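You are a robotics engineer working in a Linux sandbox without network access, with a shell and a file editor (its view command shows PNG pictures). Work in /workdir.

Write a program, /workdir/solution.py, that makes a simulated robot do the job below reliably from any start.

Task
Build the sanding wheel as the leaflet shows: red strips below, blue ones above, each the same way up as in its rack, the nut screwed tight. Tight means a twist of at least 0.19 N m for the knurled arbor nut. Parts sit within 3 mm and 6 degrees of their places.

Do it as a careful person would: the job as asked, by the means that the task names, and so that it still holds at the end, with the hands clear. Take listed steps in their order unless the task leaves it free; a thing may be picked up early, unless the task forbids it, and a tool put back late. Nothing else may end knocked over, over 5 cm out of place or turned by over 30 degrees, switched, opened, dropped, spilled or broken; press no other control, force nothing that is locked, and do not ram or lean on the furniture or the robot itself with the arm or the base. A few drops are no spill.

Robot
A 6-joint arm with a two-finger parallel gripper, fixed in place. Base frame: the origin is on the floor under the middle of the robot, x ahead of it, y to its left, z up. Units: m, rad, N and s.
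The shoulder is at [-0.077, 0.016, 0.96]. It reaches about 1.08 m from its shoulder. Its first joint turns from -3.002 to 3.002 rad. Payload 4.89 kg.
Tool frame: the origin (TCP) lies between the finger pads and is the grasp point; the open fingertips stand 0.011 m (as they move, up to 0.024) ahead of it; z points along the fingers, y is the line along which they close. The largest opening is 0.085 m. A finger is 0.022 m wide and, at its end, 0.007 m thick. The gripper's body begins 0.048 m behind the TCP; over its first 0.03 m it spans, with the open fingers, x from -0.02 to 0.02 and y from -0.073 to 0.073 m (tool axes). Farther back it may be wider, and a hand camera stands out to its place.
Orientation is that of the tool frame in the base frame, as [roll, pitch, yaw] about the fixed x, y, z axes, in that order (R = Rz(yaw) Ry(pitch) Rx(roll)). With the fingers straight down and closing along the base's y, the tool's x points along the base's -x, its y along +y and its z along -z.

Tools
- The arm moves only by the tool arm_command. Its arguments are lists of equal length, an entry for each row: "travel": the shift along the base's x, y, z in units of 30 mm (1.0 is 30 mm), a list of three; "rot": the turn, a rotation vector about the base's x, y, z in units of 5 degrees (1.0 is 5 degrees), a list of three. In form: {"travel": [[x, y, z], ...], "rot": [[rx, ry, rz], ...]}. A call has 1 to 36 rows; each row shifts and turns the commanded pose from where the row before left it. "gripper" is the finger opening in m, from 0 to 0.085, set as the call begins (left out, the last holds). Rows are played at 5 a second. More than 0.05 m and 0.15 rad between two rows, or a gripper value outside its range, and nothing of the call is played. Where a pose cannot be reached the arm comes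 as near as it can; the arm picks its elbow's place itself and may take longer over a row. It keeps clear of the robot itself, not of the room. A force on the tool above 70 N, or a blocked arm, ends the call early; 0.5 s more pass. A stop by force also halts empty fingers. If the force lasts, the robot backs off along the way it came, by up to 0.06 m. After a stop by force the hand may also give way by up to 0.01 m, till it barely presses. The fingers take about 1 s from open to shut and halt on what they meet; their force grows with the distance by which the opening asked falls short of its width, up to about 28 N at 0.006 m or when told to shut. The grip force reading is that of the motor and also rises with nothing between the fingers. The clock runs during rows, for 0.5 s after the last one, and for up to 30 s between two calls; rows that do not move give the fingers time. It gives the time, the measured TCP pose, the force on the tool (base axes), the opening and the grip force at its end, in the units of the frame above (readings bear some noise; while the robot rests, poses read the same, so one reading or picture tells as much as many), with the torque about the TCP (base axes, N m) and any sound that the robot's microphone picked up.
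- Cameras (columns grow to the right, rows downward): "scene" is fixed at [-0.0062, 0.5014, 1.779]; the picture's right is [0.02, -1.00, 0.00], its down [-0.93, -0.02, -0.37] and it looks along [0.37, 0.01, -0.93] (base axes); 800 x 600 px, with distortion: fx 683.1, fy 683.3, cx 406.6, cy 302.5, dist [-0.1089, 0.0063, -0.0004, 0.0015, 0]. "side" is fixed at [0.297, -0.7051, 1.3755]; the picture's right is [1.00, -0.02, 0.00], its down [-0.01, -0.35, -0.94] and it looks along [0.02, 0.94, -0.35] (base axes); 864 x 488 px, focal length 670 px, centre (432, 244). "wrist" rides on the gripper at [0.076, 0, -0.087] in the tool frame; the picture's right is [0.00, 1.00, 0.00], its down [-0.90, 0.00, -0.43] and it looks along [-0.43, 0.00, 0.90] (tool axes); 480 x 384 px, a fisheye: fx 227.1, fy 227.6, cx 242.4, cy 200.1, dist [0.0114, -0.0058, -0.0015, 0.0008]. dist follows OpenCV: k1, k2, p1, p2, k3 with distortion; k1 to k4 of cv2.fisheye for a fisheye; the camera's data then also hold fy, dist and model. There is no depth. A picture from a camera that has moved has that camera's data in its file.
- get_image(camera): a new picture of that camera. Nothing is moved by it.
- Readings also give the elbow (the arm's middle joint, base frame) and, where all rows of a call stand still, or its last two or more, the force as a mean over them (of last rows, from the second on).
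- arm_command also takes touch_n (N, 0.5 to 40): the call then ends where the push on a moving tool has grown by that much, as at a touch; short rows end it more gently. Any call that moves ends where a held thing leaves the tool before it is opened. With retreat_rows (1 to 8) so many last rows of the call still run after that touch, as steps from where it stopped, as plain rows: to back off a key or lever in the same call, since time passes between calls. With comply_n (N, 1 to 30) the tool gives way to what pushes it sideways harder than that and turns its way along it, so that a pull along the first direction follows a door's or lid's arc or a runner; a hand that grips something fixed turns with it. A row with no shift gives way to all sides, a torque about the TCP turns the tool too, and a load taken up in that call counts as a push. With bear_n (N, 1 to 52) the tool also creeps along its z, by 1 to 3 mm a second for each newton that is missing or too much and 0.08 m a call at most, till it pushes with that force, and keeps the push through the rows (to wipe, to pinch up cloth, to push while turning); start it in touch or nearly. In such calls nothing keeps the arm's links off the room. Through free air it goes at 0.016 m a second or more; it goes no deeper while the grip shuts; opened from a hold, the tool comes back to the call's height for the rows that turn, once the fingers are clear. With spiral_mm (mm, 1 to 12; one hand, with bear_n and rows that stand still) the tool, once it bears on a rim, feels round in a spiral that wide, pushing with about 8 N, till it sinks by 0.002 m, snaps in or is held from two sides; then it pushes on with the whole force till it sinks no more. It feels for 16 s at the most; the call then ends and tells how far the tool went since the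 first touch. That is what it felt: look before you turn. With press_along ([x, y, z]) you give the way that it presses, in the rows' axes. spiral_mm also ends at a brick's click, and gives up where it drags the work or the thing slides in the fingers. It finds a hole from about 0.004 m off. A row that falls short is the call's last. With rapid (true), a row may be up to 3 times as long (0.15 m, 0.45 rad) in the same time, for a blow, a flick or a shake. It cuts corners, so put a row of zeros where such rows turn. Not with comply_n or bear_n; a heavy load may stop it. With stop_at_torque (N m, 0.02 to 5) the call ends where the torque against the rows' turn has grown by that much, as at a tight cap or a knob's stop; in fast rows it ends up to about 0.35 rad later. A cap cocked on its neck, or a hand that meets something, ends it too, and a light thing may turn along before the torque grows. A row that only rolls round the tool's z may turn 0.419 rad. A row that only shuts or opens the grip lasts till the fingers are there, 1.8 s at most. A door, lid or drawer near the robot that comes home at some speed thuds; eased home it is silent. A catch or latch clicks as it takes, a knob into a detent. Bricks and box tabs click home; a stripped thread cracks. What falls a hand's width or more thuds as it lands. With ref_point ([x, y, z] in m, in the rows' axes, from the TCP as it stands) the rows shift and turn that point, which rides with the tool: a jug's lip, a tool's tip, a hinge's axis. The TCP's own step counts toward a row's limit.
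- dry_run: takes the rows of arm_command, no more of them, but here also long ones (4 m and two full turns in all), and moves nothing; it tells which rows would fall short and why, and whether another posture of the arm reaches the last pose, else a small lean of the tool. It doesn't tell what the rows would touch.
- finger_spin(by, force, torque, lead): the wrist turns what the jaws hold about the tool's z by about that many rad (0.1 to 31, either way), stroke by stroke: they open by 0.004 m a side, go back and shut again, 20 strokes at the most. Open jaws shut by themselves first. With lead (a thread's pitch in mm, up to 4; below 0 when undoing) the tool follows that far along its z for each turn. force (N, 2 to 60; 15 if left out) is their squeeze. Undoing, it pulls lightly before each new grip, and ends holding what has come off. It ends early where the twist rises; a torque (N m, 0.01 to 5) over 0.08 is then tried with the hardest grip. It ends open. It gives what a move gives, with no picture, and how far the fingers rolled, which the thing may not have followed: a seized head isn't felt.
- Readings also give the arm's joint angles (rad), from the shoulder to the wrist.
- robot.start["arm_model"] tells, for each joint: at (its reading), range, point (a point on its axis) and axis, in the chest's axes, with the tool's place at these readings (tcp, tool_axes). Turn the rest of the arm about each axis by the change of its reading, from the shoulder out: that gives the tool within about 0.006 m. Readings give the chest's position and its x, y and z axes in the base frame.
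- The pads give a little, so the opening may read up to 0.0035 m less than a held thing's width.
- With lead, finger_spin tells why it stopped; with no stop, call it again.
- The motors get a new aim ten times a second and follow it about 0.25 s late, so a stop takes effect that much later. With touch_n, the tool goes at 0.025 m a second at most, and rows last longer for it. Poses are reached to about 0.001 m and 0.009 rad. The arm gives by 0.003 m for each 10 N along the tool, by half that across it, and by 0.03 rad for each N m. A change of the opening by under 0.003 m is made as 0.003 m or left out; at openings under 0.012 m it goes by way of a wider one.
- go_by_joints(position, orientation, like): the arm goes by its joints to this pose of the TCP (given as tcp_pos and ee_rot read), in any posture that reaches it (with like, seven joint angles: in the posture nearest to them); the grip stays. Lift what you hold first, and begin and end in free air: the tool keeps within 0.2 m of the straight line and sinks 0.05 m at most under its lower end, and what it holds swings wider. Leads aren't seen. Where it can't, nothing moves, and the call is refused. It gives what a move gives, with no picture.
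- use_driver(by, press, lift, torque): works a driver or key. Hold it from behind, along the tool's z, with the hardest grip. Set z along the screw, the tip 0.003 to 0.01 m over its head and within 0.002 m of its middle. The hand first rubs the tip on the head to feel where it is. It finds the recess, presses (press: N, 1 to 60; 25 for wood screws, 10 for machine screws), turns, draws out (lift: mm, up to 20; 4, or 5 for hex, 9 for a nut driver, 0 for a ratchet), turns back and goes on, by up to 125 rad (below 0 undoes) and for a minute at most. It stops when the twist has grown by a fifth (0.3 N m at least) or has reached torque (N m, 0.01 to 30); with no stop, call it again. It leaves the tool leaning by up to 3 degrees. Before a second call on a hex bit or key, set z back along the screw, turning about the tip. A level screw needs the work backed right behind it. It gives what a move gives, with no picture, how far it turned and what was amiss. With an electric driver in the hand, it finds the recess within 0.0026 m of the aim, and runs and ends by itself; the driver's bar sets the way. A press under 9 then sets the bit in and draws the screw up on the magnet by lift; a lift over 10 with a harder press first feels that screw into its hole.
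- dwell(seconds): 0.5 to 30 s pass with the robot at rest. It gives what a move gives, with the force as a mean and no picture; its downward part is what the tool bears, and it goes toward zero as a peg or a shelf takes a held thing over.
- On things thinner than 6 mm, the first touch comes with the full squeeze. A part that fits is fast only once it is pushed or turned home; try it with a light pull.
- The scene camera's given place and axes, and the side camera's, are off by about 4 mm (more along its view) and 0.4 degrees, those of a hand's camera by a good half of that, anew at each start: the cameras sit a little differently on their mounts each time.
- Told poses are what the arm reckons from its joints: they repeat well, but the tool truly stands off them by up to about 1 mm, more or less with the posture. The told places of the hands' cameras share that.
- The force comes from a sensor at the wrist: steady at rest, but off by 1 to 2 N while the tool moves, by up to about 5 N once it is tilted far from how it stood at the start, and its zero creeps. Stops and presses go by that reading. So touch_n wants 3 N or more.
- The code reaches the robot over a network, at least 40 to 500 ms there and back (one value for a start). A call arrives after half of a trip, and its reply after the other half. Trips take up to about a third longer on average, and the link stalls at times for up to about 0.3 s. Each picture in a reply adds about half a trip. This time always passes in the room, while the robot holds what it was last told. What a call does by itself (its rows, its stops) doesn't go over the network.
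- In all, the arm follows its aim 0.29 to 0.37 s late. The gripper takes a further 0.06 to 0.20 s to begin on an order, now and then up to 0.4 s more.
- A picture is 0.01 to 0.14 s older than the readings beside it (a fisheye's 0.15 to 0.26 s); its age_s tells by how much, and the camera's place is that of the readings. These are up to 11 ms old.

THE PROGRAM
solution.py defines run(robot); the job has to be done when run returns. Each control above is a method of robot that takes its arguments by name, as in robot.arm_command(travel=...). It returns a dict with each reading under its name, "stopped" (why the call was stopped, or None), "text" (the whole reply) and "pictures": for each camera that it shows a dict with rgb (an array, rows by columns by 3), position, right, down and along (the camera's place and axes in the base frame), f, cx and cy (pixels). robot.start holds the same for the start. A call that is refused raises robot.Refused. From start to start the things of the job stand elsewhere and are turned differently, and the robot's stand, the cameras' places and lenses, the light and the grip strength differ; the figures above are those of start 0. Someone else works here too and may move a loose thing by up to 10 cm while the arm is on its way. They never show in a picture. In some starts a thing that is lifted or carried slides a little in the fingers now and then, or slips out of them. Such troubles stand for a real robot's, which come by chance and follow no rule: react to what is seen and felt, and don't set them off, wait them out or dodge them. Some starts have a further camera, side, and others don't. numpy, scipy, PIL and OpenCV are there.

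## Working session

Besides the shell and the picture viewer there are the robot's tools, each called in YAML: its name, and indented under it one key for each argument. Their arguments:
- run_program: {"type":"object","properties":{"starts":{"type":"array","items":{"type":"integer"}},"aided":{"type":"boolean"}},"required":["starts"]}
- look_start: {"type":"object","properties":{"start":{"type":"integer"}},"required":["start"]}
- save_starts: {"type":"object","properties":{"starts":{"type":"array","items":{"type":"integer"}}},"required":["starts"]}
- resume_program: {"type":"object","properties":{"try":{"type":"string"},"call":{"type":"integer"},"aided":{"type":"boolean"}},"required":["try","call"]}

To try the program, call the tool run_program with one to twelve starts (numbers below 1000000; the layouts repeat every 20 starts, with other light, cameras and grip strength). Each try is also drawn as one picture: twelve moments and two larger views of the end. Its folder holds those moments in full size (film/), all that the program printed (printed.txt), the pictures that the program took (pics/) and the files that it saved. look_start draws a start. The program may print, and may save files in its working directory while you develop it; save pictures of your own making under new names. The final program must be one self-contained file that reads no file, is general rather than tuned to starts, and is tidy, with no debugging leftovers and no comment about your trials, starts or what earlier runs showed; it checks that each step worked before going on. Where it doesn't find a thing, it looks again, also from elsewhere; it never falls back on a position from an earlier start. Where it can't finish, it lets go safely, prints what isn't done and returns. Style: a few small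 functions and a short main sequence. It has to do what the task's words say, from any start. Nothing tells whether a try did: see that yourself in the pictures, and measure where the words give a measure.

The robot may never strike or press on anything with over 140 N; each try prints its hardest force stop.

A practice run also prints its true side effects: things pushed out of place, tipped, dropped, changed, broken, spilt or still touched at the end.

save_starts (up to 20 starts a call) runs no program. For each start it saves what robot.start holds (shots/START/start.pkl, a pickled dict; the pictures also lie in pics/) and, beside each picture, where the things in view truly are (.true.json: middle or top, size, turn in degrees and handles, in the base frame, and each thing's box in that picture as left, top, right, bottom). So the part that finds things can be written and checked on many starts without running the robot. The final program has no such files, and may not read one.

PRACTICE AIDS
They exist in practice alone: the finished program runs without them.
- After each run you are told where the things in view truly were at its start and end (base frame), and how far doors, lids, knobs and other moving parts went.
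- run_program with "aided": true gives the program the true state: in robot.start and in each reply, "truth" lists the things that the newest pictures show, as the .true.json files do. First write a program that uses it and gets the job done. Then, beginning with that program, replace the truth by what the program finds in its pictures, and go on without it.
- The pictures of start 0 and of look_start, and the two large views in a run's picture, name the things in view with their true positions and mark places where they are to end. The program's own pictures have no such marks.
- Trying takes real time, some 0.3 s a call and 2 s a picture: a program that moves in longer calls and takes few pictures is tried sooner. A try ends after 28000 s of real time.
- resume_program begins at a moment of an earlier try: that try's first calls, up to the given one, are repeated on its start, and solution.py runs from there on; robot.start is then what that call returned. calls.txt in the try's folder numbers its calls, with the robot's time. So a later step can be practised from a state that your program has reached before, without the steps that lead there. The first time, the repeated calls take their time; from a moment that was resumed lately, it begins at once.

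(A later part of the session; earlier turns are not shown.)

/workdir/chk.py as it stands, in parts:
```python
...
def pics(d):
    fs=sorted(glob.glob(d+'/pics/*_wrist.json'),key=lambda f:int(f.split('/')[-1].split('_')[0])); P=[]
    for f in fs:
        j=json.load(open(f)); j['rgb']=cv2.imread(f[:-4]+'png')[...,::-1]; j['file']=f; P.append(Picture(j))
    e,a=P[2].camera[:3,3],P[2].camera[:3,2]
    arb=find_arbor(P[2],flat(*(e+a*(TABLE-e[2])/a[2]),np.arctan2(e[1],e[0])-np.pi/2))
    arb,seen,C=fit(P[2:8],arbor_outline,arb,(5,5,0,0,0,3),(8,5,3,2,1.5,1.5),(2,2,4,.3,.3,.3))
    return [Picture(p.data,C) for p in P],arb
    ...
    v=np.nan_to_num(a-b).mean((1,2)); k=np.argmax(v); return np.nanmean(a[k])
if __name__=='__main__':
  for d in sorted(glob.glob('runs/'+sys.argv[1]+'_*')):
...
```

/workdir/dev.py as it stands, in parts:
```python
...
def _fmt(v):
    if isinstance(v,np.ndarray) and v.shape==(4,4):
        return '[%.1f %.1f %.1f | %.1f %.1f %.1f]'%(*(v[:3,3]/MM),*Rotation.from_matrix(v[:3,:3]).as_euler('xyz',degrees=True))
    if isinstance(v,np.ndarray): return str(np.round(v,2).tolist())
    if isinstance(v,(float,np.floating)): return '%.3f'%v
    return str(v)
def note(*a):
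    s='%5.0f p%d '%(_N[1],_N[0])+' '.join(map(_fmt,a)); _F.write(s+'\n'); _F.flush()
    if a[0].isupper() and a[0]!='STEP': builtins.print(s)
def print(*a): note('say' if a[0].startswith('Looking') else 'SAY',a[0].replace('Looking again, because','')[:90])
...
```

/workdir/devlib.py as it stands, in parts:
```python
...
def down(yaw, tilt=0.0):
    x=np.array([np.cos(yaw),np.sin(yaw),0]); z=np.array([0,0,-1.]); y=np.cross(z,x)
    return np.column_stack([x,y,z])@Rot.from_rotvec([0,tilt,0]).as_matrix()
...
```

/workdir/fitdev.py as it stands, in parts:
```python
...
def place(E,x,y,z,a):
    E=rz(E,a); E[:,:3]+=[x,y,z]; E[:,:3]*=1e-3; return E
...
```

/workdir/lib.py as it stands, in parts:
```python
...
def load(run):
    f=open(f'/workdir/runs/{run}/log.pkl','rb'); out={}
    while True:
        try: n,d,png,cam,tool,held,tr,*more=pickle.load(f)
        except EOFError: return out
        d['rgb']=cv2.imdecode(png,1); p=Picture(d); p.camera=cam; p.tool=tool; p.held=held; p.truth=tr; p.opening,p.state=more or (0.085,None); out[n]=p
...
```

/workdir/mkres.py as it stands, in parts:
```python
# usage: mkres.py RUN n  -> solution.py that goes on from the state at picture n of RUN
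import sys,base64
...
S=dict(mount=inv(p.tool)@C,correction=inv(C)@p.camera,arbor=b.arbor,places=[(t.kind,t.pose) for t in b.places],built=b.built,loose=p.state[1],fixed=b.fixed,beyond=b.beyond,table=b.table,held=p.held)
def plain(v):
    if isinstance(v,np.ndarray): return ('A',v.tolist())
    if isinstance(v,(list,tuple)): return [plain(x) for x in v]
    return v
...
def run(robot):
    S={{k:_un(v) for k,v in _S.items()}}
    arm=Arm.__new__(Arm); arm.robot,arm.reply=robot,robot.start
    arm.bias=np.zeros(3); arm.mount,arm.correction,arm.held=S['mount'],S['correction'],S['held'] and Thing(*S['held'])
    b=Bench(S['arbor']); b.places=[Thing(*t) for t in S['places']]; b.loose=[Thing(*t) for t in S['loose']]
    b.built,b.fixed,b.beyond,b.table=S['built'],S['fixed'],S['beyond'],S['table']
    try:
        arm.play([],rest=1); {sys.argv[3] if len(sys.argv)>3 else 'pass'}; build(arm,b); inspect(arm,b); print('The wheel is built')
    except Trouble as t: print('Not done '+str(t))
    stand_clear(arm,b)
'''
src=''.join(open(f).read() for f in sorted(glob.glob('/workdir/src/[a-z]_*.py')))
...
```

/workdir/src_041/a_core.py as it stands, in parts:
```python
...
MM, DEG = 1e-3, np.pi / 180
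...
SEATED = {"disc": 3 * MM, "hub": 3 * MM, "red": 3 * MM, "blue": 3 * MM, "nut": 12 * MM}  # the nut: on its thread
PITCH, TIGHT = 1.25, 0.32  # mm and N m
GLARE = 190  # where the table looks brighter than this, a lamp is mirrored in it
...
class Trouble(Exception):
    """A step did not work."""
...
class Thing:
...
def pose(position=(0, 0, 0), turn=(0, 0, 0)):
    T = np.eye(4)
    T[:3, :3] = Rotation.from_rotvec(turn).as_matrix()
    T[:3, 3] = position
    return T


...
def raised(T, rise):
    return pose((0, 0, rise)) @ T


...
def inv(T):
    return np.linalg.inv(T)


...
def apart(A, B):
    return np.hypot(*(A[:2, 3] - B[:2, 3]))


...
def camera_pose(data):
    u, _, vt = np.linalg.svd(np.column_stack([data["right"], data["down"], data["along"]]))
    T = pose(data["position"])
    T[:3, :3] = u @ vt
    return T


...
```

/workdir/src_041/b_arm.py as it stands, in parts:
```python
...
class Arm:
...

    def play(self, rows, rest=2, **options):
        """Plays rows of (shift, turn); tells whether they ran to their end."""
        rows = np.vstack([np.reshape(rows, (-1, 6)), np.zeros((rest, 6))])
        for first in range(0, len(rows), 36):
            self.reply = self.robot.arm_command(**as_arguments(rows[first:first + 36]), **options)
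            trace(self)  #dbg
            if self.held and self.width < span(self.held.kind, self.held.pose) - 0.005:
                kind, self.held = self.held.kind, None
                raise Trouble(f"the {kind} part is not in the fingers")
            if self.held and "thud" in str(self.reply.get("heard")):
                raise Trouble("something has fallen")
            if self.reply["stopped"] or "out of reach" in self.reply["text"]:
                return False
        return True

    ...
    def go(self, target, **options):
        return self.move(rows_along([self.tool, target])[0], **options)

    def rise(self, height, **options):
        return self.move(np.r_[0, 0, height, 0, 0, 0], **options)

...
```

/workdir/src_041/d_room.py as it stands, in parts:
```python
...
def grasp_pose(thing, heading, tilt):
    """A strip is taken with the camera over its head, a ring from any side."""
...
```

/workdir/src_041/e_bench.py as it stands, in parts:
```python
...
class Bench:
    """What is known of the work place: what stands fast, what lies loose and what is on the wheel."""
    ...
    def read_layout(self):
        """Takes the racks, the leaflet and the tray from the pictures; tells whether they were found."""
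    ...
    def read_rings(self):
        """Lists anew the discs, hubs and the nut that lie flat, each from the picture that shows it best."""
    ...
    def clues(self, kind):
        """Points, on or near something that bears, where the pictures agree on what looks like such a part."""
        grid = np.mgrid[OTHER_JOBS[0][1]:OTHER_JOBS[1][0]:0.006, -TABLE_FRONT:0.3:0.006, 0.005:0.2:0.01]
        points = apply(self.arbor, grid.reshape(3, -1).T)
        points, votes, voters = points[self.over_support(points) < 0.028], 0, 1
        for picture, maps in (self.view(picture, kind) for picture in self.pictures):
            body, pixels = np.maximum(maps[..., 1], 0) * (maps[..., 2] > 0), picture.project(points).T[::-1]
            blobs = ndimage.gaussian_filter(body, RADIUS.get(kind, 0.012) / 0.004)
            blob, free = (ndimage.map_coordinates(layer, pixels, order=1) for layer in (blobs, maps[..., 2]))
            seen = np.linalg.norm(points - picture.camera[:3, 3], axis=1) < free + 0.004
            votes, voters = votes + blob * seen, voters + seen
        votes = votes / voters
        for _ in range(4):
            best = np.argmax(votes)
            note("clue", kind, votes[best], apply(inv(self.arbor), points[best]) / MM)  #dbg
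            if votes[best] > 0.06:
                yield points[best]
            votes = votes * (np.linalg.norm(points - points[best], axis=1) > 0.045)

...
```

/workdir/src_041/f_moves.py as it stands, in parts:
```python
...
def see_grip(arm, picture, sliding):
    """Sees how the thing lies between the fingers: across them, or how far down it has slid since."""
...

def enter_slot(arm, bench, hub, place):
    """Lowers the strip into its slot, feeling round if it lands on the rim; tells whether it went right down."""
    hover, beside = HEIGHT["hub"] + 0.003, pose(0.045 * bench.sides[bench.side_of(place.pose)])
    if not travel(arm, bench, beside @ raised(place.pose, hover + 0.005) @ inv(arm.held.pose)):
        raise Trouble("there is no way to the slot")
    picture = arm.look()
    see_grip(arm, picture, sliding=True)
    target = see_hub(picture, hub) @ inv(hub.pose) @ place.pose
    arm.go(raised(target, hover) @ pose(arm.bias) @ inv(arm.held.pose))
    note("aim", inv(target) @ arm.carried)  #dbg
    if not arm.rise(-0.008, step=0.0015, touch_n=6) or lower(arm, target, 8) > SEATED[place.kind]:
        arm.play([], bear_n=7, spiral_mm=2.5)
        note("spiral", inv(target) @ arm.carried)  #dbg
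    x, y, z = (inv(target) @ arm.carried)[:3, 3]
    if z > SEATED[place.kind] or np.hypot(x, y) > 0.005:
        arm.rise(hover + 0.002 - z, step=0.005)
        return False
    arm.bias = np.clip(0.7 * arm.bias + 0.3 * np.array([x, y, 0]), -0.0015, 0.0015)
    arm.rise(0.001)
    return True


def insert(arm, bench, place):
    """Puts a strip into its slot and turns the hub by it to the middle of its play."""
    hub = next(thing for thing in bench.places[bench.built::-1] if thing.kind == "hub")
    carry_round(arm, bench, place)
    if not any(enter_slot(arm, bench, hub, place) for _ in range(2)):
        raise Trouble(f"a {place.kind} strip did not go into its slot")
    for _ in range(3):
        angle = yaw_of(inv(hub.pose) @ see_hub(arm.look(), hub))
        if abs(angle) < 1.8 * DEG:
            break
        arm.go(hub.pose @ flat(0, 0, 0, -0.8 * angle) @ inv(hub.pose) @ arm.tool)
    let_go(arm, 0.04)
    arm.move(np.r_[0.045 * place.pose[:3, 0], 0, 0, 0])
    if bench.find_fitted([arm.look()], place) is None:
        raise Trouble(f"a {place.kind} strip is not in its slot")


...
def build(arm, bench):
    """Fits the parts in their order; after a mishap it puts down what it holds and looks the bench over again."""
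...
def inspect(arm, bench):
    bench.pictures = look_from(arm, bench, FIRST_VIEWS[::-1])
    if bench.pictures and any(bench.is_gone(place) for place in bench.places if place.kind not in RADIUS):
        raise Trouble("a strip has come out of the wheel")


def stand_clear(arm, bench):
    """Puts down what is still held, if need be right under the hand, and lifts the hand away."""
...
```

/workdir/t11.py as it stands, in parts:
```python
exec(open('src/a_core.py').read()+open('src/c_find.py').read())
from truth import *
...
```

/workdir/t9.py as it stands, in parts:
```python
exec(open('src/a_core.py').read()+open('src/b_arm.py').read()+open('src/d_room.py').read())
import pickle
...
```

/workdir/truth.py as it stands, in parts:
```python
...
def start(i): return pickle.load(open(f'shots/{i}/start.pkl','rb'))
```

View /workdir/v/b.png

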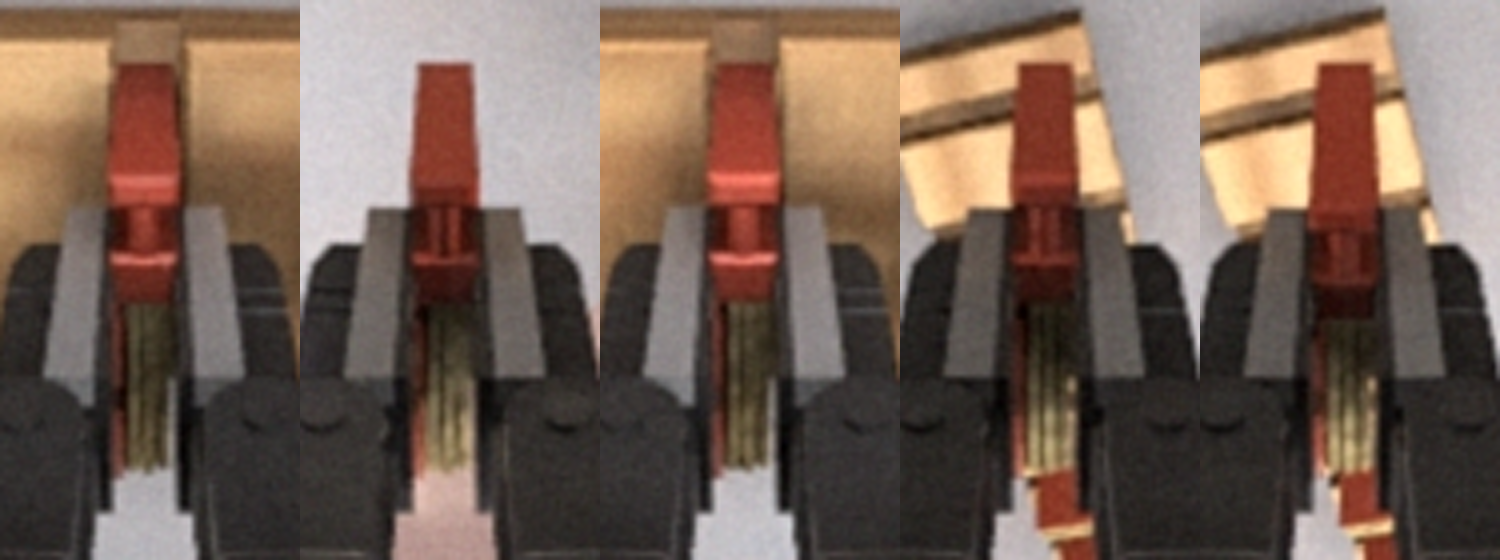

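```bash
cd /workdir && for r in 033 034 035 036 038 040; do echo $r aims $(cat runs/${r}_*/notes.txt | grep -c " aim ") spirals $(cat runs/${r}_*/notes.txt | grep -c " spiral "); done; grep -h -B4 -A1 " spiral " runs/03[3-8]_*/notes.txt runs/040_*/notes.txt | grep -E " aim | spiral | lower |since" | cut -c1-170 | head -50; grep -h " aim " runs/038_*/notes.txt runs/040_*/notes.txt | wc -l; sed -n '/^def enter_slot/,/^def straighten/p' src/f_moves.py | grep -B1 -A1 dbg
```

```text
033 aims 113 spirals 50
034 aims 109 spirals 61
035 aims 118 spirals 62
036 aims 72 spirals 47
038 aims 144 spirals 74
040 aims 144 spirals 74
  132 p21 aim [-0.5 0.1 39.0 | -0.0 0.1 -0.1]
  139 p21   reply stopped in row 2: it sank and bears again, or is held from two sides; the commanded pose i ['the tool went since the first touch:[-0.0001, -0.0014, -0.0
  139 p21 spiral [0.6 -0.6 -0.2 | 0.1 0.1 -0.1]
  172 p26 aim [-0.3 -0.6 39.6 | 0.0 0.5 0.6]
  180 p26   reply stopped in row 2: it sank and bears again, or is held from two sides; the commanded pose i ['the tool went since the first touch:[0.0011, -0.0016, -0.03
  180 p26 spiral [0.8 0.9 0.1 | 0.2 1.0 0.5]
  272 p38 aim [-0.0 0.6 39.7 | -0.2 0.0 0.2]
  276 p38 lower red [-0.1 0.8 32.9 | -0.2 -0.1 0.2]
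  296 p38   reply  ['the tool went since the first touch:[-0.0004, -0.003, -0.0003]'] F [6.1, 3.4, 6.8] w 0.008
  296 p38 spiral [1.3 3.6 -1.7 | -0.1 0.9 0.5]
  326 p43 aim [0.8 1.4 39.3 | 0.2 -0.1 0.1]
  335 p43   reply stopped in row 2: it sank and bears again, or is held from two sides; the commanded pose i ['the tool went since the first touch:[-0.0001, -0.002, -0.03
  335 p43 spiral [-0.9 1.0 0.7 | 0.2 0.4 0.0]
  574 p78 aim [0.4 0.8 39.9 | 0.5 0.3 0.1]
  584 p78   reply stopped in row 2: it sank and bears again, or is held from two sides; the commanded pose i ['the tool went since the first touch:[-0.0003, -0.0011, -0.0
  584 p78 spiral [-0.7 0.8 -0.3 | 0.2 0.3 -0.4]
  709 p98 aim [-1.0 1.1 38.9 | -0.1 0.1 0.0]
  718 p98   reply stopped in row 2: it sank and bears again, or is held from two sides; the commanded pose i ['the tool went since the first touch:[-0.0003, -0.0024, -0.0
  718 p98 spiral [1.5 1.2 -0.3 | -0.2 0.2 0.0]
  154 p22 aim [0.7 -0.7 38.5 | -0.3 -0.1 0.2]
  176 p22   reply  ['the tool went since the first touch:[0.0001, -0.0004, -0.0001]'] F [0.0, 1.3, 6.0] w 0.008
  176 p22 spiral [0.6 0.5 -0.6 | 0.1 0.4 -1.4]
  208 p27 aim [1.0 0.1 38.5 | 0.1 0.2 -0.1]
  212 p27 lower red [0.3 0.5 32.8 | 0.2 0.5 0.0]
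  218 p27   reply stopped in row 2: it sank and bears again, or is held from two sides; the commanded pose i ['the tool went since the first touch:[0.0002, 0.0003, -0.034
  218 p27 spiral [-0.1 0.5 -2.4 | -0.2 0.0 -0.1]
  282 p38 aim [-0.1 0.6 38.2 | 0.1 0.0 -0.2]
  290 p38   reply stopped in row 2: it sank and bears again, or is held from two sides; the commanded pose i ['the tool went since the first touch:[0.0018, 0.0003, -0.035
  290 p38 spiral [-1.5 0.2 -1.3 | 0.0 0.3 -0.2]
  322 p45 aim [-0.4 0.3 39.5 | 0.1 0.1 0.4]
  326 p45 lower red [-0.4 0.2 33.8 | 0.1 0.2 0.4]
  333 p45   reply stopped in row 2: it sank and bears again, or is held from two sides; the commanded pose i ['the tool went since the first touch:[0.0001, -0.0007, -0.03
  333 p45 spiral [-0.9 -0.1 -1.5 | 0.1 -0.5 0.4]
  360 p50 aim [-0.7 0.1 38.2 | 0.0 0.2 -0.2]
  367 p50   reply stopped in row 2: it sank and bears again, or is held from two sides; the commanded pose i ['the tool went since the first touch:[0.001, -0.0009, -0.036
  367 p50 spiral [-2.0 -0.3 -1.1 | 0.2 0.8 -0.2]
  452 p63 aim [-0.3 0.5 38.2 | 0.2 -0.2 0.2]
  465 p63   reply stopped in row 2: it sank and bears again, or is held from two sides; the commanded pose i ['the tool went since the first touch:[0.0019, -0.0016, -0.03
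  465 p63 spiral [-2.6 0.9 -1.3 | 0.1 -0.9 -1.7]
  631 p89 aim [-1.5 -0.8 38.0 | -0.0 -0.2 -0.2]
  641 p89   reply stopped in row 2: it sank and bears again, or is held from two sides; the commanded pose i ['the tool went since the first touch:[0.0014, -0.0011, -0.03
  641 p89 spiral [0.2 -0.4 -1.1 | -0.1 0.1 -1.0]
  175 p23 aim [-0.1 0.1 38.9 | 0.2 0.1 0.2]
  184 p23   reply stopped in row 2: it sank and bears again, or is held from two sides; the commanded pose i ['the tool went since the first touch:[0.0011, -0.0001, -0.03
  184 p23 spiral [0.7 0.9 -1.6 | -0.1 0.5 0.4]
  286 p40 aim [0.7 0.8 38.9 | 0.2 0.0 -0.3]
  296 p40   reply stopped in row 2: it sank and bears again, or is held from two sides; the commanded pose i ['the tool went since the first touch:[0.0024, 0.0001, -0.035
  296 p40 spiral [-1.2 1.5 -1.1 | 0.6 -0.5 -0.8]
  213 p31 aim [-0.1 0.0 39.3 | -0.4 0.1 -0.4]
  227 p31   reply stopped in row 2: it sank and bears again, or is held from two sides; the commanded pose i ['the tool went since the first touch:[-0.0038, 0.0005, -0.00
288
    arm.go(raised(target, hover) @ pose(arm.bias) @ inv(arm.held.pose))
    note("aim", inv(target) @ arm.carried)  #dbg
    if not arm.rise(-0.008, step=0.0015, touch_n=6) or lower(arm, target, 8) > SEATED[place.kind]:
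        arm.play([], bear_n=7, spiral_mm=2.5)
        note("spiral", inv(target) @ arm.carried)  #dbg
    x, y, z = (inv(target) @ arm.carried)[:3, 3]
```

```bash
cd /workdir && cat > solution.py <<'E'
Z=[[0,0,0]]
def run(robot):
    def show(tag,r=None):
        t=robot.get_image(camera="wrist")["truth"]
        s=[(x['centre'],x['yaw'],x['tilt']) for x in t if ('long' in x['name'] or 'hub' in x['name']) and x['centre'][2]>0.8 and x['centre'][1]>0.08 and x['centre'][0]>0.6]
        print(tag,s,r and (r['tcp_pos'],r.get('mean force'),r['width'],r['stopped']))
    def up(mm,**k): 
        n=max(1,int(abs(mm)/3)); return robot.arm_command(travel=[[0,0,mm/30/n]]*n+Z*2,rot=Z*(n+2),**k)
    show('jam',robot.dwell(seconds=1))
    up(8); show('up8',robot.dwell(seconds=1))
    up(-7,touch_n=6); show('down',robot.dwell(seconds=1))
    show('open',robot.arm_command(travel=Z*4,rot=Z*4,gripper=0.013))
    show('shut',robot.arm_command(travel=Z*4,rot=Z*4,gripper=0))
    show('lower',up(-28,touch_n=8))
    show('open',robot.arm_command(travel=Z*4,rot=Z*4,gripper=0.013))
E
```

```text
(no output)
```

resume_program:
  try: "041_start218"
  call: 207
  aided: true

```text
start 218: the program ran to its end; ended at 379 s after 16 calls; force stops 0; side effects: none; picture: runs/046_start218/film.png
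truly, at the start (base frame, m): flange disc middle [0.563, 0.134, 0.744], turned 174.0 degrees; flange disc middle [0.475, 0.265, 0.744], turned -148.0 degrees; flange disc middle [0.47, -0.03, 0.744], turned -20.0 degrees; slotted hub middle [0.572, -0.05, 0.758], turned 32.0 degrees; long sanding strip middle [0.588, 0.397, 0.763], turned 14.0 degrees; long sanding strip middle [0.598, 0.36, 0.763], turned 14.0 degrees; long sanding strip middle [0.607, 0.323, 0.763], turned 14.0 degrees; long sanding strip middle [0.616, 0.286, 0.763], turned 14.0 degrees; long sanding strip middle [0.626, 0.249, 0.763], turned 14.0 degrees; long sanding strip middle [0.635, 0.212, 0.763], turned 14.0 degrees; slotted hub middle [0.451, 0.071, 0.758], turned 44.0 degrees; short sanding strip middle [0.66, 0.0, 0.763], turned 0.0 degrees; short sanding strip middle [0.66, -0.038, 0.763], turned 0.0 degrees; short sanding strip middle [0.66, -0.076, 0.763], turned 0.0 degrees; short sanding strip middle [0.66, -0.114, 0.763], turned 0.0 degrees; short sanding strip middle [0.66, -0.152, 0.763], turned 0.0 degrees
truly, at the end (base frame, m): flange disc middle [0.62, 0.09, 0.814], turned -7.0 degrees; flange disc middle [0.475, 0.265, 0.744], turned -148.0 degrees; flange disc middle [0.47, -0.03, 0.744], turned -20.0 degrees; slotted hub middle [0.62, 0.09, 0.836], turned 29.0 degrees; long sanding strip middle [0.589, 0.396, 0.763], turned 14.0 degrees; long sanding strip middle [0.598, 0.359, 0.763], turned 14.0 degrees; long sanding strip middle [0.621, 0.135, 0.861], turned 89.0 degrees; long sanding strip middle [0.583, 0.112, 0.835], turned 149.0 degrees; long sanding strip middle [0.583, 0.069, 0.835], turned -151.0 degrees; long sanding strip middle [0.62, 0.047, 0.835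], turned -91.0 degrees; slotted hub middle [0.451, 0.071, 0.758], turned 44.0 degrees; short sanding strip middle [0.66, 0.0, 0.763], turned 0.0 degrees; short sanding strip middle [0.66, -0.038, 0.763], turned 0.0 degrees; short sanding strip middle [0.66, -0.076, 0.763], turned 0.0 degrees; short sanding strip middle [0.66, -0.114, 0.763], turned 0.0 degrees; short sanding strip middle [0.66, -0.152, 0.763], turned 0.0 degrees
jam [([0.62, 0.09, 0.836], 29.0, 0), ([0.621, 0.135, 0.861], 89.0, 9)] ([0.6209, 0.1336, 0.8829], [-0.06, 0.17, 0.54], 0.0081, None)
up8 [([0.62, 0.09, 0.843], 29.0, 1), ([0.621, 0.135, 0.868], 89.0, 9)] ([0.6205, 0.1337, 0.8908], [-0.24, -0.07, -1.26], 0.0081, None)
down [([0.62, 0.09, 0.836], 30.0, 0), ([0.621, 0.135, 0.862], 89.0, 9)] ([0.6202, 0.1336, 0.8843], [0.1, -0.07, 0.28], 0.0081, None)
open [([0.62, 0.09, 0.836], 30.0, 0), ([0.621, 0.135, 0.861], 90.0, 9)] ([0.6202, 0.1336, 0.8843], [0.09, -0.21, 0.34], 0.0133, None)
shut [([0.62, 0.09, 0.836], 29.0, 0), ([0.621, 0.135, 0.861], 89.0, 9)] ([0.6202, 0.1336, 0.8843], [0.1, -0.24, 0.35], 0.0081, None)
lower [([0.62, 0.09, 0.836], 29.0, 0), ([0.621, 0.135, 0.86], 89.0, 9)] ([0.6203, 0.1337, 0.8841], None, 0.0081, "stopped in row 3: the force on the tool changed by as much as was asked; the commanded pose now lies on the row's line, as far along as the tool got")
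open [([0.62, 0.09, 0.836], 29.0, 0), ([0.621, 0.135, 0.861], 89.0, 9)] ([0.6203, 0.1337, 0.8841], [0.13, -0.22, 0.39], 0.0133, None)
```

```bash
cd /workdir && python3 - <<'E'
p='src/f_moves.py'; s=open(p).read()
a=s.index('def enter_slot'); b=s.index('    for _ in range(3):\n        angle = yaw_of')
print(s[a:b])
old=s[a:b]
new=old.replace('''def enter_slot(arm, bench, hub, place):
    """Lowers the strip into its slot, feeling round if it lands on the rim; tells whether it went right down."""
''','''def unwedge(arm, free_load):
    """Draws a strip back a little; if it has tipped in the fingers and lifts the hub, turns it back till it is free."""
    arm.rise(0.008, step=0.003)
    for _ in range(5):
        note("load", arm.load() - free_load)  #dbg
        if arm.load() < free_load + HUB_WEIGHT / 2:
            break
        foot = arm.carried @ pose((0.002, 0, -0.031))
        arm.go(foot @ pose(turn=(0, -3 * DEG, 0)) @ inv(foot) @ arm.tool)


def enter_slot(arm, bench, hub, place):
    """Lowers the strip into its slot, feeling round if it lands on the rim."""
''').replace('''    note("aim", inv(target) @ arm.carried)  #dbg
''','''    note("aim", inv(target) @ arm.carried)  #dbg
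    free_load = arm.load()
''').replace('''        arm.rise(hover + 0.002 - z, step=0.005)
        return False
''','''        unwedge(arm, free_load)
        raise Trouble(f"a {place.kind} strip did not go into its slot")
''').replace('''    arm.rise(0.001)
    return True
''','''    arm.rise(0.001)
''').replace('''    if not any(enter_slot(arm, bench, hub, place) for _ in range(2)):
        raise Trouble(f"a {place.kind} strip did not go into its slot")
''','''    enter_slot(arm, bench, hub, place)
''')
open(p,'w').write(s.replace(old,new))
p='src/b_arm.py'; s=open(p).read()
s=s.replace('''    def play(self, rows''','''    def load(self):
        """The downward force on the tool at rest."""
        return -self.robot.dwell(seconds=1)["mean force"][2]

    def play(self, rows''')
open(p,'w').write(s)
p='src/a_core.py'; s=open(p).read()
s=s.replace('''PITCH, TIGHT =''','''HUB_WEIGHT = 1.1
PITCH, TIGHT =''')
open(p,'w').write(s)
E
cat > mkres2.py <<'E'
# usage: mkres2.py RUN built gripPic "code" -> solution.py going on from an unaided try, a strip in the hand
import sys,pickle
A=sys.argv[1:]
exec(open('/workdir/chk.py').read().replace("__name__=='__main__'","False"))
P,arb=pics('runs/'+A[0]); st=pickle.load(open('shots/%s/start.pkl'%A[0].split('start')[1],'rb'))
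class R: start=st
arm=Arm(R); C=inv(camera_pose(P[3].data))@P[3].camera
for p in P: p.tool=camera_pose(p.data)@inv(arm.mount); p.opening=0.085
b=Bench(arb); b.pictures=P[8:11]; assert b.read_layout(); b.read_rings(); b.built=int(A[1]); g=P[int(A[2])]
for pl in b.places[:b.built+1]:
    t=min((t for t in b.loose if t.kind==pl.kind),key=lambda t:apart(t.pose,arb)); b.loose.remove(t)
arm.held=Thing(t.kind,inv(grasp_pose(t,0,0))@t.pose); see_grip(arm,g,False)
S=dict(mount=arm.mount,correction=C,arbor=b.arbor,places=[(t.kind,t.pose) for t in b.places],built=b.built,loose=[(t.kind,t.pose) for t in b.loose],fixed=b.fixed,beyond=b.beyond,table=b.table,held=(arm.held.kind,arm.held.pose))
s=open('mkres.py').read(); s=s[s.index('def plain'):].replace("sys.argv[3] if len(sys.argv)>3 else 'pass'","A[3]").replace("; build(arm,b); inspect(arm,b); print('The wheel is built')","").replace("    stand_clear(arm,b)\n","    {A[4]}\n")
exec(s)
E
ls shots | tr '\n' ' '; ./build.sh
```

```text
def enter_slot(arm, bench, hub, place):
    """Lowers the strip into its slot, feeling round if it lands on the rim; tells whether it went right down."""
    hover, beside = HEIGHT["hub"] + 0.003, pose(0.045 * bench.sides[bench.side_of(place.pose)])
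    if not travel(arm, bench, beside @ raised(place.pose, hover + 0.005) @ inv(arm.held.pose)):
        raise Trouble("there is no way to the slot")
    picture = arm.look()
    see_grip(arm, picture, sliding=True)
    target = see_hub(picture, hub) @ inv(hub.pose) @ place.pose
    arm.go(raised(target, hover) @ pose(arm.bias) @ inv(arm.held.pose))
    note("aim", inv(target) @ arm.carried)  #dbg
    if not arm.rise(-0.008, step=0.0015, touch_n=6) or lower(arm, target, 8) > SEATED[place.kind]:
        arm.play([], bear_n=7, spiral_mm=2.5)
        note("spiral", inv(target) @ arm.carried)  #dbg
    x, y, z = (inv(target) @ arm.carried)[:3, 3]
    if z > SEATED[place.kind] or np.hypot(x, y) > 0.005:
        arm.rise(hover + 0.002 - z, step=0.005)
        return False
    arm.bias = np.clip(0.7 * arm.bias + 0.3 * np.array([x, y, 0]), -0.0015, 0.0015)
    arm.rise(0.001)
    return True


def insert(arm, bench, place):
    """Puts a strip into its slot and turns the hub by it to the middle of its play."""
    hub = next(thing for thing in bench.places[bench.built::-1] if thing.kind == "hub")
    carry_round(arm, bench, place)
    if not any(enter_slot(arm, bench, hub, place) for _ in range(2)):
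        raise Trouble(f"a {place.kind} strip did not go into its slot")

0 1 10 100 101 102 103 104 105 106 107 108 109 11 110 111 112 113 114 115 116 117 118 119 12 13 14 15 16 17 18 19 2 3 4 5 6 7 8 9 1557 solution.py
```

save_starts:
  starts: [218,212]

```text
shots/218: start.pkl, pics/000_scene.true.json, pics/000_wrist.true.json, pics/000_side.true.json
shots/212: start.pkl, pics/000_scene.true.json, pics/000_wrist.true.json, pics/000_side.true.json
```

```bash
cd /workdir && python3 mkres2.py 041_start218 5 41 "SH(robot,arm); unwedge(arm,0.1); SH(robot,arm); free_hand(arm,b); SH(robot,arm)" "pass" && cat >> solution.py <<'E'
def SH(robot,arm):
    t=robot.get_image(camera="wrist")["truth"]
    builtins.print([(x['centre'],x['yaw'],x['tilt']) for x in t if ('long' in x['name'] or 'hub' in x['name']) and x['centre'][1]<0.3 and x['centre'][0]>0.46],_fmt(arm.tool))
E
python3 -m py_compile solution.py
```

```text
ring disc 1.961 [-41.6 -56.5 8.0 | 0.0 0.0 0.0]
ring disc 1.941 [119.4 -151.4 8.0 | 0.0 0.0 0.0]
ring disc 1.927 [-174.1 -144.7 8.0 | 0.0 0.0 0.0]
ring hub 1.744 [140.0 -48.1 36.0 | 0.0 0.0 0.0]
ring nut 1.408 [286.8 182.4 18.5 | 0.0 0.0 0.0]
held red 0.886 [0.8 -0.7 -0.3 | 0.0 0.0 -0.0]
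```

resume_program:
  try: "041_start218"
  call: 207
  aided: true

```text
start 218: the program crashed; ended at 369 s after 7 calls; force stops 0; side effects: sander long is still touched; picture: runs/048_start218/film.png
truly, at the start (base frame, m): flange disc middle [0.563, 0.134, 0.744], turned 174.0 degrees; flange disc middle [0.475, 0.265, 0.744], turned -148.0 degrees; flange disc middle [0.47, -0.03, 0.744], turned -20.0 degrees; slotted hub middle [0.572, -0.05, 0.758], turned 32.0 degrees; long sanding strip middle [0.588, 0.397, 0.763], turned 14.0 degrees; long sanding strip middle [0.598, 0.36, 0.763], turned 14.0 degrees; long sanding strip middle [0.607, 0.323, 0.763], turned 14.0 degrees; long sanding strip middle [0.616, 0.286, 0.763], turned 14.0 degrees; long sanding strip middle [0.626, 0.249, 0.763], turned 14.0 degrees; long sanding strip middle [0.635, 0.212, 0.763], turned 14.0 degrees; slotted hub middle [0.451, 0.071, 0.758], turned 44.0 degrees; short sanding strip middle [0.66, 0.0, 0.763], turned 0.0 degrees; short sanding strip middle [0.66, -0.038, 0.763], turned 0.0 degrees; short sanding strip middle [0.66, -0.076, 0.763], turned 0.0 degrees; short sanding strip middle [0.66, -0.114, 0.763], turned 0.0 degrees; short sanding strip middle [0.66, -0.152, 0.763], turned 0.0 degrees
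truly, at the end (base frame, m): flange disc middle [0.62, 0.09, 0.814], turned -7.0 degrees; flange disc middle [0.475, 0.265, 0.744], turned -148.0 degrees; flange disc middle [0.47, -0.03, 0.744], turned -20.0 degrees; slotted hub middle [0.62, 0.09, 0.836], turned 30.0 degrees; long sanding strip middle [0.589, 0.396, 0.763], turned 14.0 degrees; long sanding strip middle [0.598, 0.359, 0.763], turned 14.0 degrees; long sanding strip middle [0.621, 0.135, 0.908], turned 89.0 degrees; long sanding strip middle [0.583, 0.112, 0.835], turned 150.0 degrees; long sanding strip middle [0.583, 0.069, 0.835], turned -150.0 degrees; long sanding strip middle [0.62, 0.047, 0.835], turned -90.0 degrees; slotted hub middle [0.451, 0.071, 0.758], turned 44.0 degrees; short sanding strip middle [0.66, 0.0, 0.763], turned 0.0 degrees; short sanding strip middle [0.66, -0.038, 0.763], turned 0.0 degrees; short sanding strip middle [0.66, -0.076, 0.763], turned 0.0 degrees; short sanding strip middle [0.66, -0.114, 0.763], turned 0.0 degrees; short sanding strip middle [0.66, -0.152, 0.763], turned 0.0 degrees
[([0.62, 0.09, 0.836], 29.0, 0), ([0.621, 0.135, 0.86], 89.0, 9), ([0.583, 0.112, 0.835], 149.0, 2), ([0.583, 0.069, 0.835], -151.0, 2), ([0.62, 0.047, 0.835], -91.0, 2)] [620.9 133.6 882.8 | 179.8 -0.4 -90.6]
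[([0.62, 0.09, 0.836], 30.0, 0), ([0.621, 0.135, 0.868], 89.0, 9), ([0.583, 0.112, 0.835], 150.0, 2), ([0.583, 0.069, 0.835], -150.0, 2), ([0.62, 0.047, 0.835], -90.0, 2)] [620.4 133.7 890.3 | 179.8 -0.4 -90.6]
Traceback (most recent call last):
  File "solution.py", line 1568, in run
    arm.play([],rest=1); SH(robot,arm); unwedge(arm,0.1); SH(robot,arm); free_hand(arm,b); SH(robot,arm)
                                                                         ~~~~~~~~~^^^^^^^
  File "solution.py", line 1477, in free_hand
    put_aside(arm, bench)
    ~~~~~~~~~^^^^^^^^^^^^
  File "solution.py", line 1289, in put_aside
    spots = list(itertools.islice(bench.spare_spots(arm.tool), 20))
  File "solution.py", line 1102, in <genexpr>
    return (T for _, T in sorted(found, key=lambda entry: -entry[0]) if self.is_bare(T))
                                                                        ~~~~~~~~~~~~^^^
  File "solution.py", line 1087, in is_bare
    picture = min(self.pictures, key=lambda picture: apart(picture.camera, T))
ValueError: min() iterable argument is empty
```

```bash
cd /workdir && cat runs/047_start218/notes.txt | cut -c1-200
```

```text
cat: runs/047_start218/notes.txt: No such file or directory
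```

```bash
cd /workdir && cut -c1-160 runs/048_start218/notes.txt | head; python3 mkres2.py 041_start218 5 41 "TEST(robot,arm)" "pass" >/dev/null && cat >> solution.py <<'E'
def SH(robot,arm,tag):
    t=robot.get_image(camera="wrist")["truth"]
    builtins.print(tag,[(x['centre'][2],x['tilt']) for x in t if ('long' in x['name'] or 'hub' in x['name']) and 0.085<x['centre'][1]<0.3 and x['centre'][0]>0.6],_fmt(arm.tool)[-18:],round(arm.load(),2))
def TEST(robot,arm):
    T0=arm.tool
    for k,f in enumerate((8,7,10,12)):
        arm.rise(-0.015,step=0.003,touch_n=f); 
        if k%2: arm.play([],bear_n=f,rest=6)
        SH(robot,arm,'in'); unwedge(arm,0.1); SH(robot,arm,'freed')
        arm.rise(0.012,step=0.003); SH(robot,arm,'out')
        arm.rise(-0.012,step=0.003,touch_n=5); arm.go(raised(T0,0.004),touch_n=6)
E
python3 -m py_compile solution.py
```

```text
  362 p0 load 0.830
```

resume_program:
  try: "041_start218"
  call: 207
  aided: true

```text
start 218: the program ran to its end; ended at 458 s after 64 calls; force stops 0; side effects: sander long is still touched; picture: runs/049_start218/film.png
truly, at the start (base frame, m): flange disc middle [0.563, 0.134, 0.744], turned 174.0 degrees; flange disc middle [0.475, 0.265, 0.744], turned -148.0 degrees; flange disc middle [0.47, -0.03, 0.744], turned -20.0 degrees; slotted hub middle [0.572, -0.05, 0.758], turned 32.0 degrees; long sanding strip middle [0.588, 0.397, 0.763], turned 14.0 degrees; long sanding strip middle [0.598, 0.36, 0.763], turned 14.0 degrees; long sanding strip middle [0.607, 0.323, 0.763], turned 14.0 degrees; long sanding strip middle [0.616, 0.286, 0.763], turned 14.0 degrees; long sanding strip middle [0.626, 0.249, 0.763], turned 14.0 degrees; long sanding strip middle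 [0.635, 0.212, 0.763], turned 14.0 degrees; slotted hub middle [0.451, 0.071, 0.758], turned 44.0 degrees; short sanding strip middle [0.66, 0.0, 0.763], turned 0.0 degrees; short sanding strip middle [0.66, -0.038, 0.763], turned 0.0 degrees; short sanding strip middle [0.66, -0.076, 0.763], turned 0.0 degrees; short sanding strip middle [0.66, -0.114, 0.763], turned 0.0 degrees; short sanding strip middle [0.66, -0.152, 0.763], turned 0.0 degrees
truly, at the end (base frame, m): flange disc middle [0.62, 0.09, 0.814], turned -7.0 degrees; flange disc middle [0.475, 0.265, 0.744], turned -148.0 degrees; flange disc middle [0.47, -0.03, 0.744], turned -20.0 degrees; slotted hub middle [0.62, 0.09, 0.836], turned 30.0 degrees; long sanding strip middle [0.589, 0.396, 0.763], turned 14.0 degrees; long sanding strip middle [0.598, 0.359, 0.763], turned 14.0 degrees; long sanding strip middle [0.621, 0.135, 0.865], turned 89.0 degrees; long sanding strip middle [0.583, 0.111, 0.835], turned 150.0 degrees; long sanding strip middle [0.583, 0.069, 0.835], turned -150.0 degrees; long sanding strip middle [0.62, 0.047, 0.835], turned -90.0 degrees; slotted hub middle [0.451, 0.071, 0.758], turned 44.0 degrees; short sanding strip middle [0.66, 0.0, 0.763], turned 0.0 degrees; short sanding strip middle [0.66, -0.038, 0.763], turned 0.0 degrees; short sanding strip middle [0.66, -0.076, 0.763], turned 0.0 degrees; short sanding strip middle [0.66, -0.114, 0.763], turned 0.0 degrees; short sanding strip middle [0.66, -0.152, 0.763], turned 0.0 degrees
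in [(0.836, 0), (0.86, 9)]  179.8 -0.4 -90.6] -0.25
freed [(0.836, 0), (0.869, 9)]  179.8 -0.4 -90.6] 0.47
out [(0.836, 0), (0.88, 9)]  179.8 -0.5 -90.6] 0.17
in [(0.836, 1), (0.86, 10)]  179.9 -0.6 -90.7] -6.63
freed [(0.836, 0), (0.867, 6)] | 179.8 2.5 -90.6] 0.23
out [(0.836, 0), (0.879, 6)] | 179.8 2.5 -90.7] 0.55
in [(0.836, 0), (0.86, 9)]  180.0 -0.3 -90.7] -0.05
freed [(0.836, 0), (0.87, 7)] | 179.9 2.3 -90.7] -0.0
out [(0.836, 0), (0.881, 7)] | 179.9 2.3 -90.7] 0.1
in [(0.836, 1), (0.86, 10)] -180.0 -0.1 -90.7] -11.03
freed [(0.836, 0), (0.864, 7)] | 179.7 2.9 -90.7] 0.43
out [(0.836, 0), (0.876, 7)] | 179.7 2.9 -90.7] 0.25
```

```bash
cd /workdir && grep load $(ls -d runs/0*_start218 | tail -1)/notes.txt | tr '\n' ';'
```

```text
  366 p0 load 0.570;  387 p0 load 1.390;  392 p0 load 0.180;  412 p0 load 1.080;  417 p0 load -0.100;  439 p0 load 0.820;  444 p0 load 0.330;
```

```bash
cd /workdir && python3 - <<'E'
p='src/f_moves.py'; s=open(p).read()
s=s.replace('''    for _ in range(5):
        note("load", arm.load() - free_load)  #dbg
''','''    for _ in range(4):
''').replace('''        foot = arm.carried @''','''        note("wedged")  #dbg
        foot = arm.carried @''')
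open(p,'w').write(s)
p='src/b_arm.py'; s=open(p).read()
s=s.replace("dwell(seconds=1)","dwell(seconds=2)")
open(p,'w').write(s)
E
./build.sh && cat >> solution.py <<'E'
_es=enter_slot; _done=set()
def enter_slot(arm,bench,hub,place):
    off={3:(-0.0042,0,0),7:(0.001,0.0045,0),12:(0.0045,0,0),15:(-0.003,-0.003,0)}.get(bench.built)
    if off is None or bench.built in _done: return _es(arm,bench,hub,place)
    _done.add(bench.built); b=arm.bias; arm.bias=np.array(off); note('wide',bench.built)
    try: _es(arm,bench,hub,place)
    finally: arm.bias=b
E
awk 'length>120' src/*.py
```

```text
1557 solution.py
        note("necks", [(round(1e3 * f[2]), round(float(np.mean([telltale(p, f[0]) for p in pictures])), 2)) for f in fits])  #dbg
    note("take", kind, inv(bench.arbor) @ thing.pose, inv(bench.arbor) @ grasp, rating(grasp, hand_round(kind, inv(grasp) @ thing.pose), bench.solids(thing)))  #dbg
```

run_program:
  starts: [218,160,161,163]
  aided: true

```text
start 218: the program ran to its end; ended at 1306 s after 657 calls; force stops 0; side effects: none; picture: runs/050_start218/film.png
truly, at the start (base frame, m): flange disc middle [0.563, 0.134, 0.744], turned 174.0 degrees; flange disc middle [0.475, 0.265, 0.744], turned -148.0 degrees; flange disc middle [0.47, -0.03, 0.744], turned -20.0 degrees; slotted hub middle [0.572, -0.05, 0.758], turned 32.0 degrees; long sanding strip middle [0.588, 0.397, 0.763], turned 14.0 degrees; long sanding strip middle [0.598, 0.36, 0.763], turned 14.0 degrees; long sanding strip middle [0.607, 0.323, 0.763], turned 14.0 degrees; long sanding strip middle [0.616, 0.286, 0.763], turned 14.0 degrees; long sanding strip middle [0.626, 0.249, 0.763], turned 14.0 degrees; long sanding strip middle [0.635, 0.212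, 0.763], turned 14.0 degrees; slotted hub middle [0.451, 0.071, 0.758], turned 44.0 degrees; short sanding strip middle [0.66, 0.0, 0.763], turned 0.0 degrees; short sanding strip middle [0.66, -0.038, 0.763], turned 0.0 degrees; short sanding strip middle [0.66, -0.076, 0.763], turned 0.0 degrees; short sanding strip middle [0.66, -0.114, 0.763], turned 0.0 degrees; short sanding strip middle [0.66, -0.152, 0.763], turned 0.0 degrees
truly, at the end (base frame, m): flange disc middle [0.62, 0.091, 0.814], turned -11.0 degrees; flange disc middle [0.62, 0.09, 0.902], turned 166.0 degrees; flange disc middle [0.62, 0.09, 0.858], turned -5.0 degrees; slotted hub middle [0.62, 0.091, 0.836], turned 31.0 degrees; long sanding strip middle [0.656, 0.113, 0.835], turned 31.0 degrees; long sanding strip middle [0.657, 0.07, 0.835], turned -29.0 degrees; long sanding strip middle [0.619, 0.134, 0.835], turned 91.0 degrees; long sanding strip middle [0.582, 0.111, 0.835], turned 151.0 degrees; long sanding strip middle [0.583, 0.068, 0.835], turned -149.0 degrees; long sanding strip middle [0.62, 0.048, 0.835], turned -89.0 degrees; slotted hub middle [0.62, 0.09, 0.88], turned 90.0 degrees; short sanding strip middle [0.589, 0.072, 0.879], turned -150.0 degrees; short sanding strip middle [0.62, 0.126, 0.879], turned 90.0 degrees; short sanding strip middle [0.588, 0.108, 0.879], turned 150.0 degrees; short sanding strip middle [0.62, 0.054, 0.879], turned -90.0 degrees; short sanding strip middle [0.651, 0.108, 0.879], turned 30.0 degrees
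 1294 p124 SAY The wheel is built and the nut is tight.

start 160: the program ran to its end; ended at 1324 s after 704 calls; force stops 0; side effects: none; picture: runs/050_start160/film.png
truly, at the start (base frame, m): flange disc middle [0.249, 0.616, 0.744], turned 27.0 degrees; flange disc middle [0.318, 0.532, 0.744], turned 100.0 degrees; flange disc middle [0.37, 0.449, 0.744], turned -15.0 degrees; slotted hub middle [0.112, 0.631, 0.758], turned -23.0 degrees; long sanding strip middle [0.276, 0.728, 0.763], turned 45.0 degrees; long sanding strip middle [0.303, 0.702, 0.763], turned 45.0 degrees; long sanding strip middle [0.33, 0.675, 0.763], turned 45.0 degrees; long sanding strip middle [0.356, 0.648, 0.763], turned 45.0 degrees; long sanding strip middle [0.383, 0.621, 0.763], turned 45.0 degrees; long sanding strip middle [0.41, 0.594, 0.763], turned 45.0 degrees; slotted hub middle [0.462, 0.24, 0.758], turned -13.0 degrees; short sanding strip middle [0.521, 0.459, 0.763], turned 43.0 degrees; short sanding strip middle [0.547, 0.431, 0.763], turned 43.0 degrees; short sanding strip middle [0.573, 0.404, 0.763], turned 43.0 degrees; short sanding strip middle [0.599, 0.376, 0.763], turned 43.0 degrees; short sanding strip middle [0.625, 0.349, 0.763], turned 43.0 degrees
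truly, at the end (base frame, m): flange disc middle [0.445, 0.501, 0.902], turned -18.0 degrees; flange disc middle [0.445, 0.502, 0.858], turned 11.0 degrees; flange disc middle [0.445, 0.502, 0.814], turned 122.0 degrees; slotted hub middle [0.446, 0.502, 0.88], turned -47.0 degrees; long sanding strip middle [0.456, 0.544, 0.835], turned 75.0 degrees; long sanding strip middle [0.487, 0.513, 0.835], turned 15.0 degrees; long sanding strip middle [0.415, 0.533, 0.835], turned 135.0 degrees; long sanding strip middle [0.404, 0.491, 0.835], turned -165.0 degrees; long sanding strip middle [0.435, 0.461, 0.835], turned -105.0 degrees; long sanding strip middle [0.476, 0.472, 0.835], turned -45.0 degrees; slotted hub middle [0.445, 0.502, 0.836], turned 15.0 degrees; short sanding strip middle [0.435, 0.468, 0.879], turned -107.0 degrees; short sanding strip middle [0.421, 0.528, 0.879], turned 132.0 degrees; short sanding strip middle [0.411, 0.494, 0.879], turned -168.0 degrees; short sanding strip middle [0.47, 0.476, 0.879], turned -47.0 degrees; short sanding strip middle [0.456, 0.537, 0.879], turned 73.0 degrees
 1313 p131 SAY The wheel is built and the nut is tight.

start 161: the program ran to its end; ended at 1307 s after 614 calls; force stops 0; side effects: none; picture: runs/050_start161/film.png
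truly, at the start (base frame, m): flange disc middle [0.41, 0.545, 0.744], turned 164.0 degrees; flange disc middle [0.417, 0.797, 0.744], turned 123.0 degrees; flange disc middle [0.599, 0.347, 0.744], turned -142.0 degrees; slotted hub middle [0.448, 0.378, 0.758], turned 66.0 degrees; long sanding strip middle [0.393, 0.692, 0.763], turned 45.0 degrees; long sanding strip middle [0.419, 0.665, 0.763], turned 45.0 degrees; long sanding strip middle [0.446, 0.638, 0.763], turned 45.0 degrees; long sanding strip middle [0.473, 0.611, 0.763], turned 45.0 degrees; long sanding strip middle [0.5, 0.584, 0.763], turned 45.0 degrees; long sanding strip middle [0.526, 0.557, 0.763], turned 45.0 degrees; slotted hub middle [0.642, 0.186, 0.758], turned -160.0 degrees; short sanding strip middle [0.642, 0.452, 0.763], turned 43.0 degrees; short sanding strip middle [0.668, 0.425, 0.763], turned 43.0 degrees; short sanding strip middle [0.694, 0.397, 0.763], turned 43.0 degrees; short sanding strip middle [0.72, 0.369, 0.763], turned 43.0 degrees; short sanding strip middle [0.746, 0.341, 0.763], turned 43.0 degrees
truly, at the end (base frame, m): flange disc middle [0.552, 0.466, 0.858], turned 134.0 degrees; flange disc middle [0.552, 0.466, 0.902], turned -148.0 degrees; flange disc middle [0.552, 0.467, 0.814], turned -131.0 degrees; slotted hub middle [0.552, 0.467, 0.836], turned 134.0 degrees; long sanding strip middle [0.564, 0.508, 0.835], turned 74.0 degrees; long sanding strip middle [0.594, 0.477, 0.835], turned 14.0 degrees; long sanding strip middle [0.522, 0.498, 0.835], turned 134.0 degrees; long sanding strip middle [0.54, 0.425, 0.835], turned -106.0 degrees; long sanding strip middle [0.51, 0.456, 0.835], turned -166.0 degrees; long sanding strip middle [0.581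, 0.436, 0.835], turned -46.0 degrees; slotted hub middle [0.552, 0.466, 0.88], turned -106.0 degrees; short sanding strip middle [0.542, 0.432, 0.879], turned -106.0 degrees; short sanding strip middle [0.527, 0.492, 0.879], turned 134.0 degrees; short sanding strip middle [0.517, 0.458, 0.879], turned -166.0 degrees; short sanding strip middle [0.577, 0.441, 0.879], turned -46.0 degrees; short sanding strip middle [0.561, 0.501, 0.879], turned 74.0 degrees
 1294 p113 SAY The wheel is built and the nut is tight.

start 163: the program ran to its end; ended at 1083 s after 619 calls; force stops 0; side effects: none; picture: runs/050_start163/film.png
truly, at the start (base frame, m): flange disc middle [0.279, 0.443, 0.744], turned 18.0 degrees; flange disc middle [0.187, 0.63, 0.744], turned 1.0 degrees; flange disc middle [0.525, 0.246, 0.744], turned 128.0 degrees; slotted hub middle [0.446, 0.371, 0.758], turned -14.0 degrees; long sanding strip middle [0.316, 0.697, 0.763], turned 45.0 degrees; long sanding strip middle [0.343, 0.671, 0.763], turned 45.0 degrees; long sanding strip middle [0.37, 0.644, 0.763], turned 45.0 degrees; long sanding strip middle [0.397, 0.617, 0.763], turned 45.0 degrees; long sanding strip middle [0.424, 0.59, 0.763], turned 45.0 degrees; long sanding strip middle [0.451, 0.564, 0.763], turned 45.0 degrees; slotted hub middle [0.38, 0.499, 0.758], turned 99.0 degrees; short sanding strip middle [0.564, 0.426, 0.763], turned 52.0 degrees; short sanding strip middle [0.594, 0.403, 0.763], turned 52.0 degrees; short sanding strip middle [0.624, 0.38, 0.763], turned 52.0 degrees; short sanding strip middle [0.654, 0.356, 0.763], turned 52.0 degrees; short sanding strip middle [0.684, 0.333, 0.763], turned 52.0 degrees
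truly, at the end (base frame, m): flange disc middle [0.481, 0.467, 0.814], turned 2.0 degrees; flange disc middle [0.481, 0.466, 0.902], turned 60.0 degrees; flange disc middle [0.481, 0.467, 0.858], turned 142.0 degrees; slotted hub middle [0.481, 0.467, 0.836], turned 77.0 degrees; long sanding strip middle [0.49, 0.509, 0.835], turned 77.0 degrees; long sanding strip middle [0.522, 0.479, 0.835], turned 17.0 degrees; long sanding strip middle [0.45, 0.497, 0.835], turned 137.0 degrees; long sanding strip middle [0.439, 0.455, 0.835], turned -163.0 degrees; long sanding strip middle [0.471, 0.425, 0.835], turned -103.0 degrees; long sanding strip middle [0.512, 0.437, 0.835], turned -43.0 degrees; slotted hub middle [0.481, 0.466, 0.88], turned -47.0 degrees; short sanding strip middle [0.516, 0.475, 0.879], turned 13.0 degrees; short sanding strip middle [0.456, 0.493, 0.879], turned 133.0 degrees; short sanding strip middle [0.446, 0.458, 0.879], turned -167.0 degrees; short sanding strip middle [0.471, 0.432, 0.879], turned -107.0 degrees; short sanding strip middle [0.506, 0.44, 0.879], turned -47.0 degrees
 1073 p115 SAY The wheel is built and the nut is tight.
```

```bash
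cd /workdir && for d in $(ls -d runs/050_*); do echo $d; grep -E " wide | wedged| say " $d/notes.txt | cut -c1-70 | tr -s ' ' | tr '\n' ';'; echo; done
```

```text
runs/050_start160
 214 p26 wide 3; 407 p48 wide 7; 437 p49 say a red strip did not go into its slot.; 700 p81 wide 12; 730 p82 wedged; 734 p82 wedged; 738 p82 say a blue strip did not go into its slot.; 936 p104 wide 15; 966 p105 say a blue strip did not go into its slot.;
runs/050_start161
 209 p25 wide 3; 241 p26 say a red strip did not go into its slot.; 552 p54 wide 7; 794 p78 wide 12; 951 p93 wide 15;
runs/050_start163
 211 p27 wide 3; 238 p28 wedged; 242 p28 wedged; 246 p28 say a red strip did not go into its slot.; 485 p55 wide 7; 677 p80 wide 12; 801 p96 wide 15;
runs/050_start218
 237 p32 wide 3; 267 p33 say a red strip did not go into its slot.; 598 p65 wide 7; 818 p89 wide 12; 966 p104 wide 15;
```

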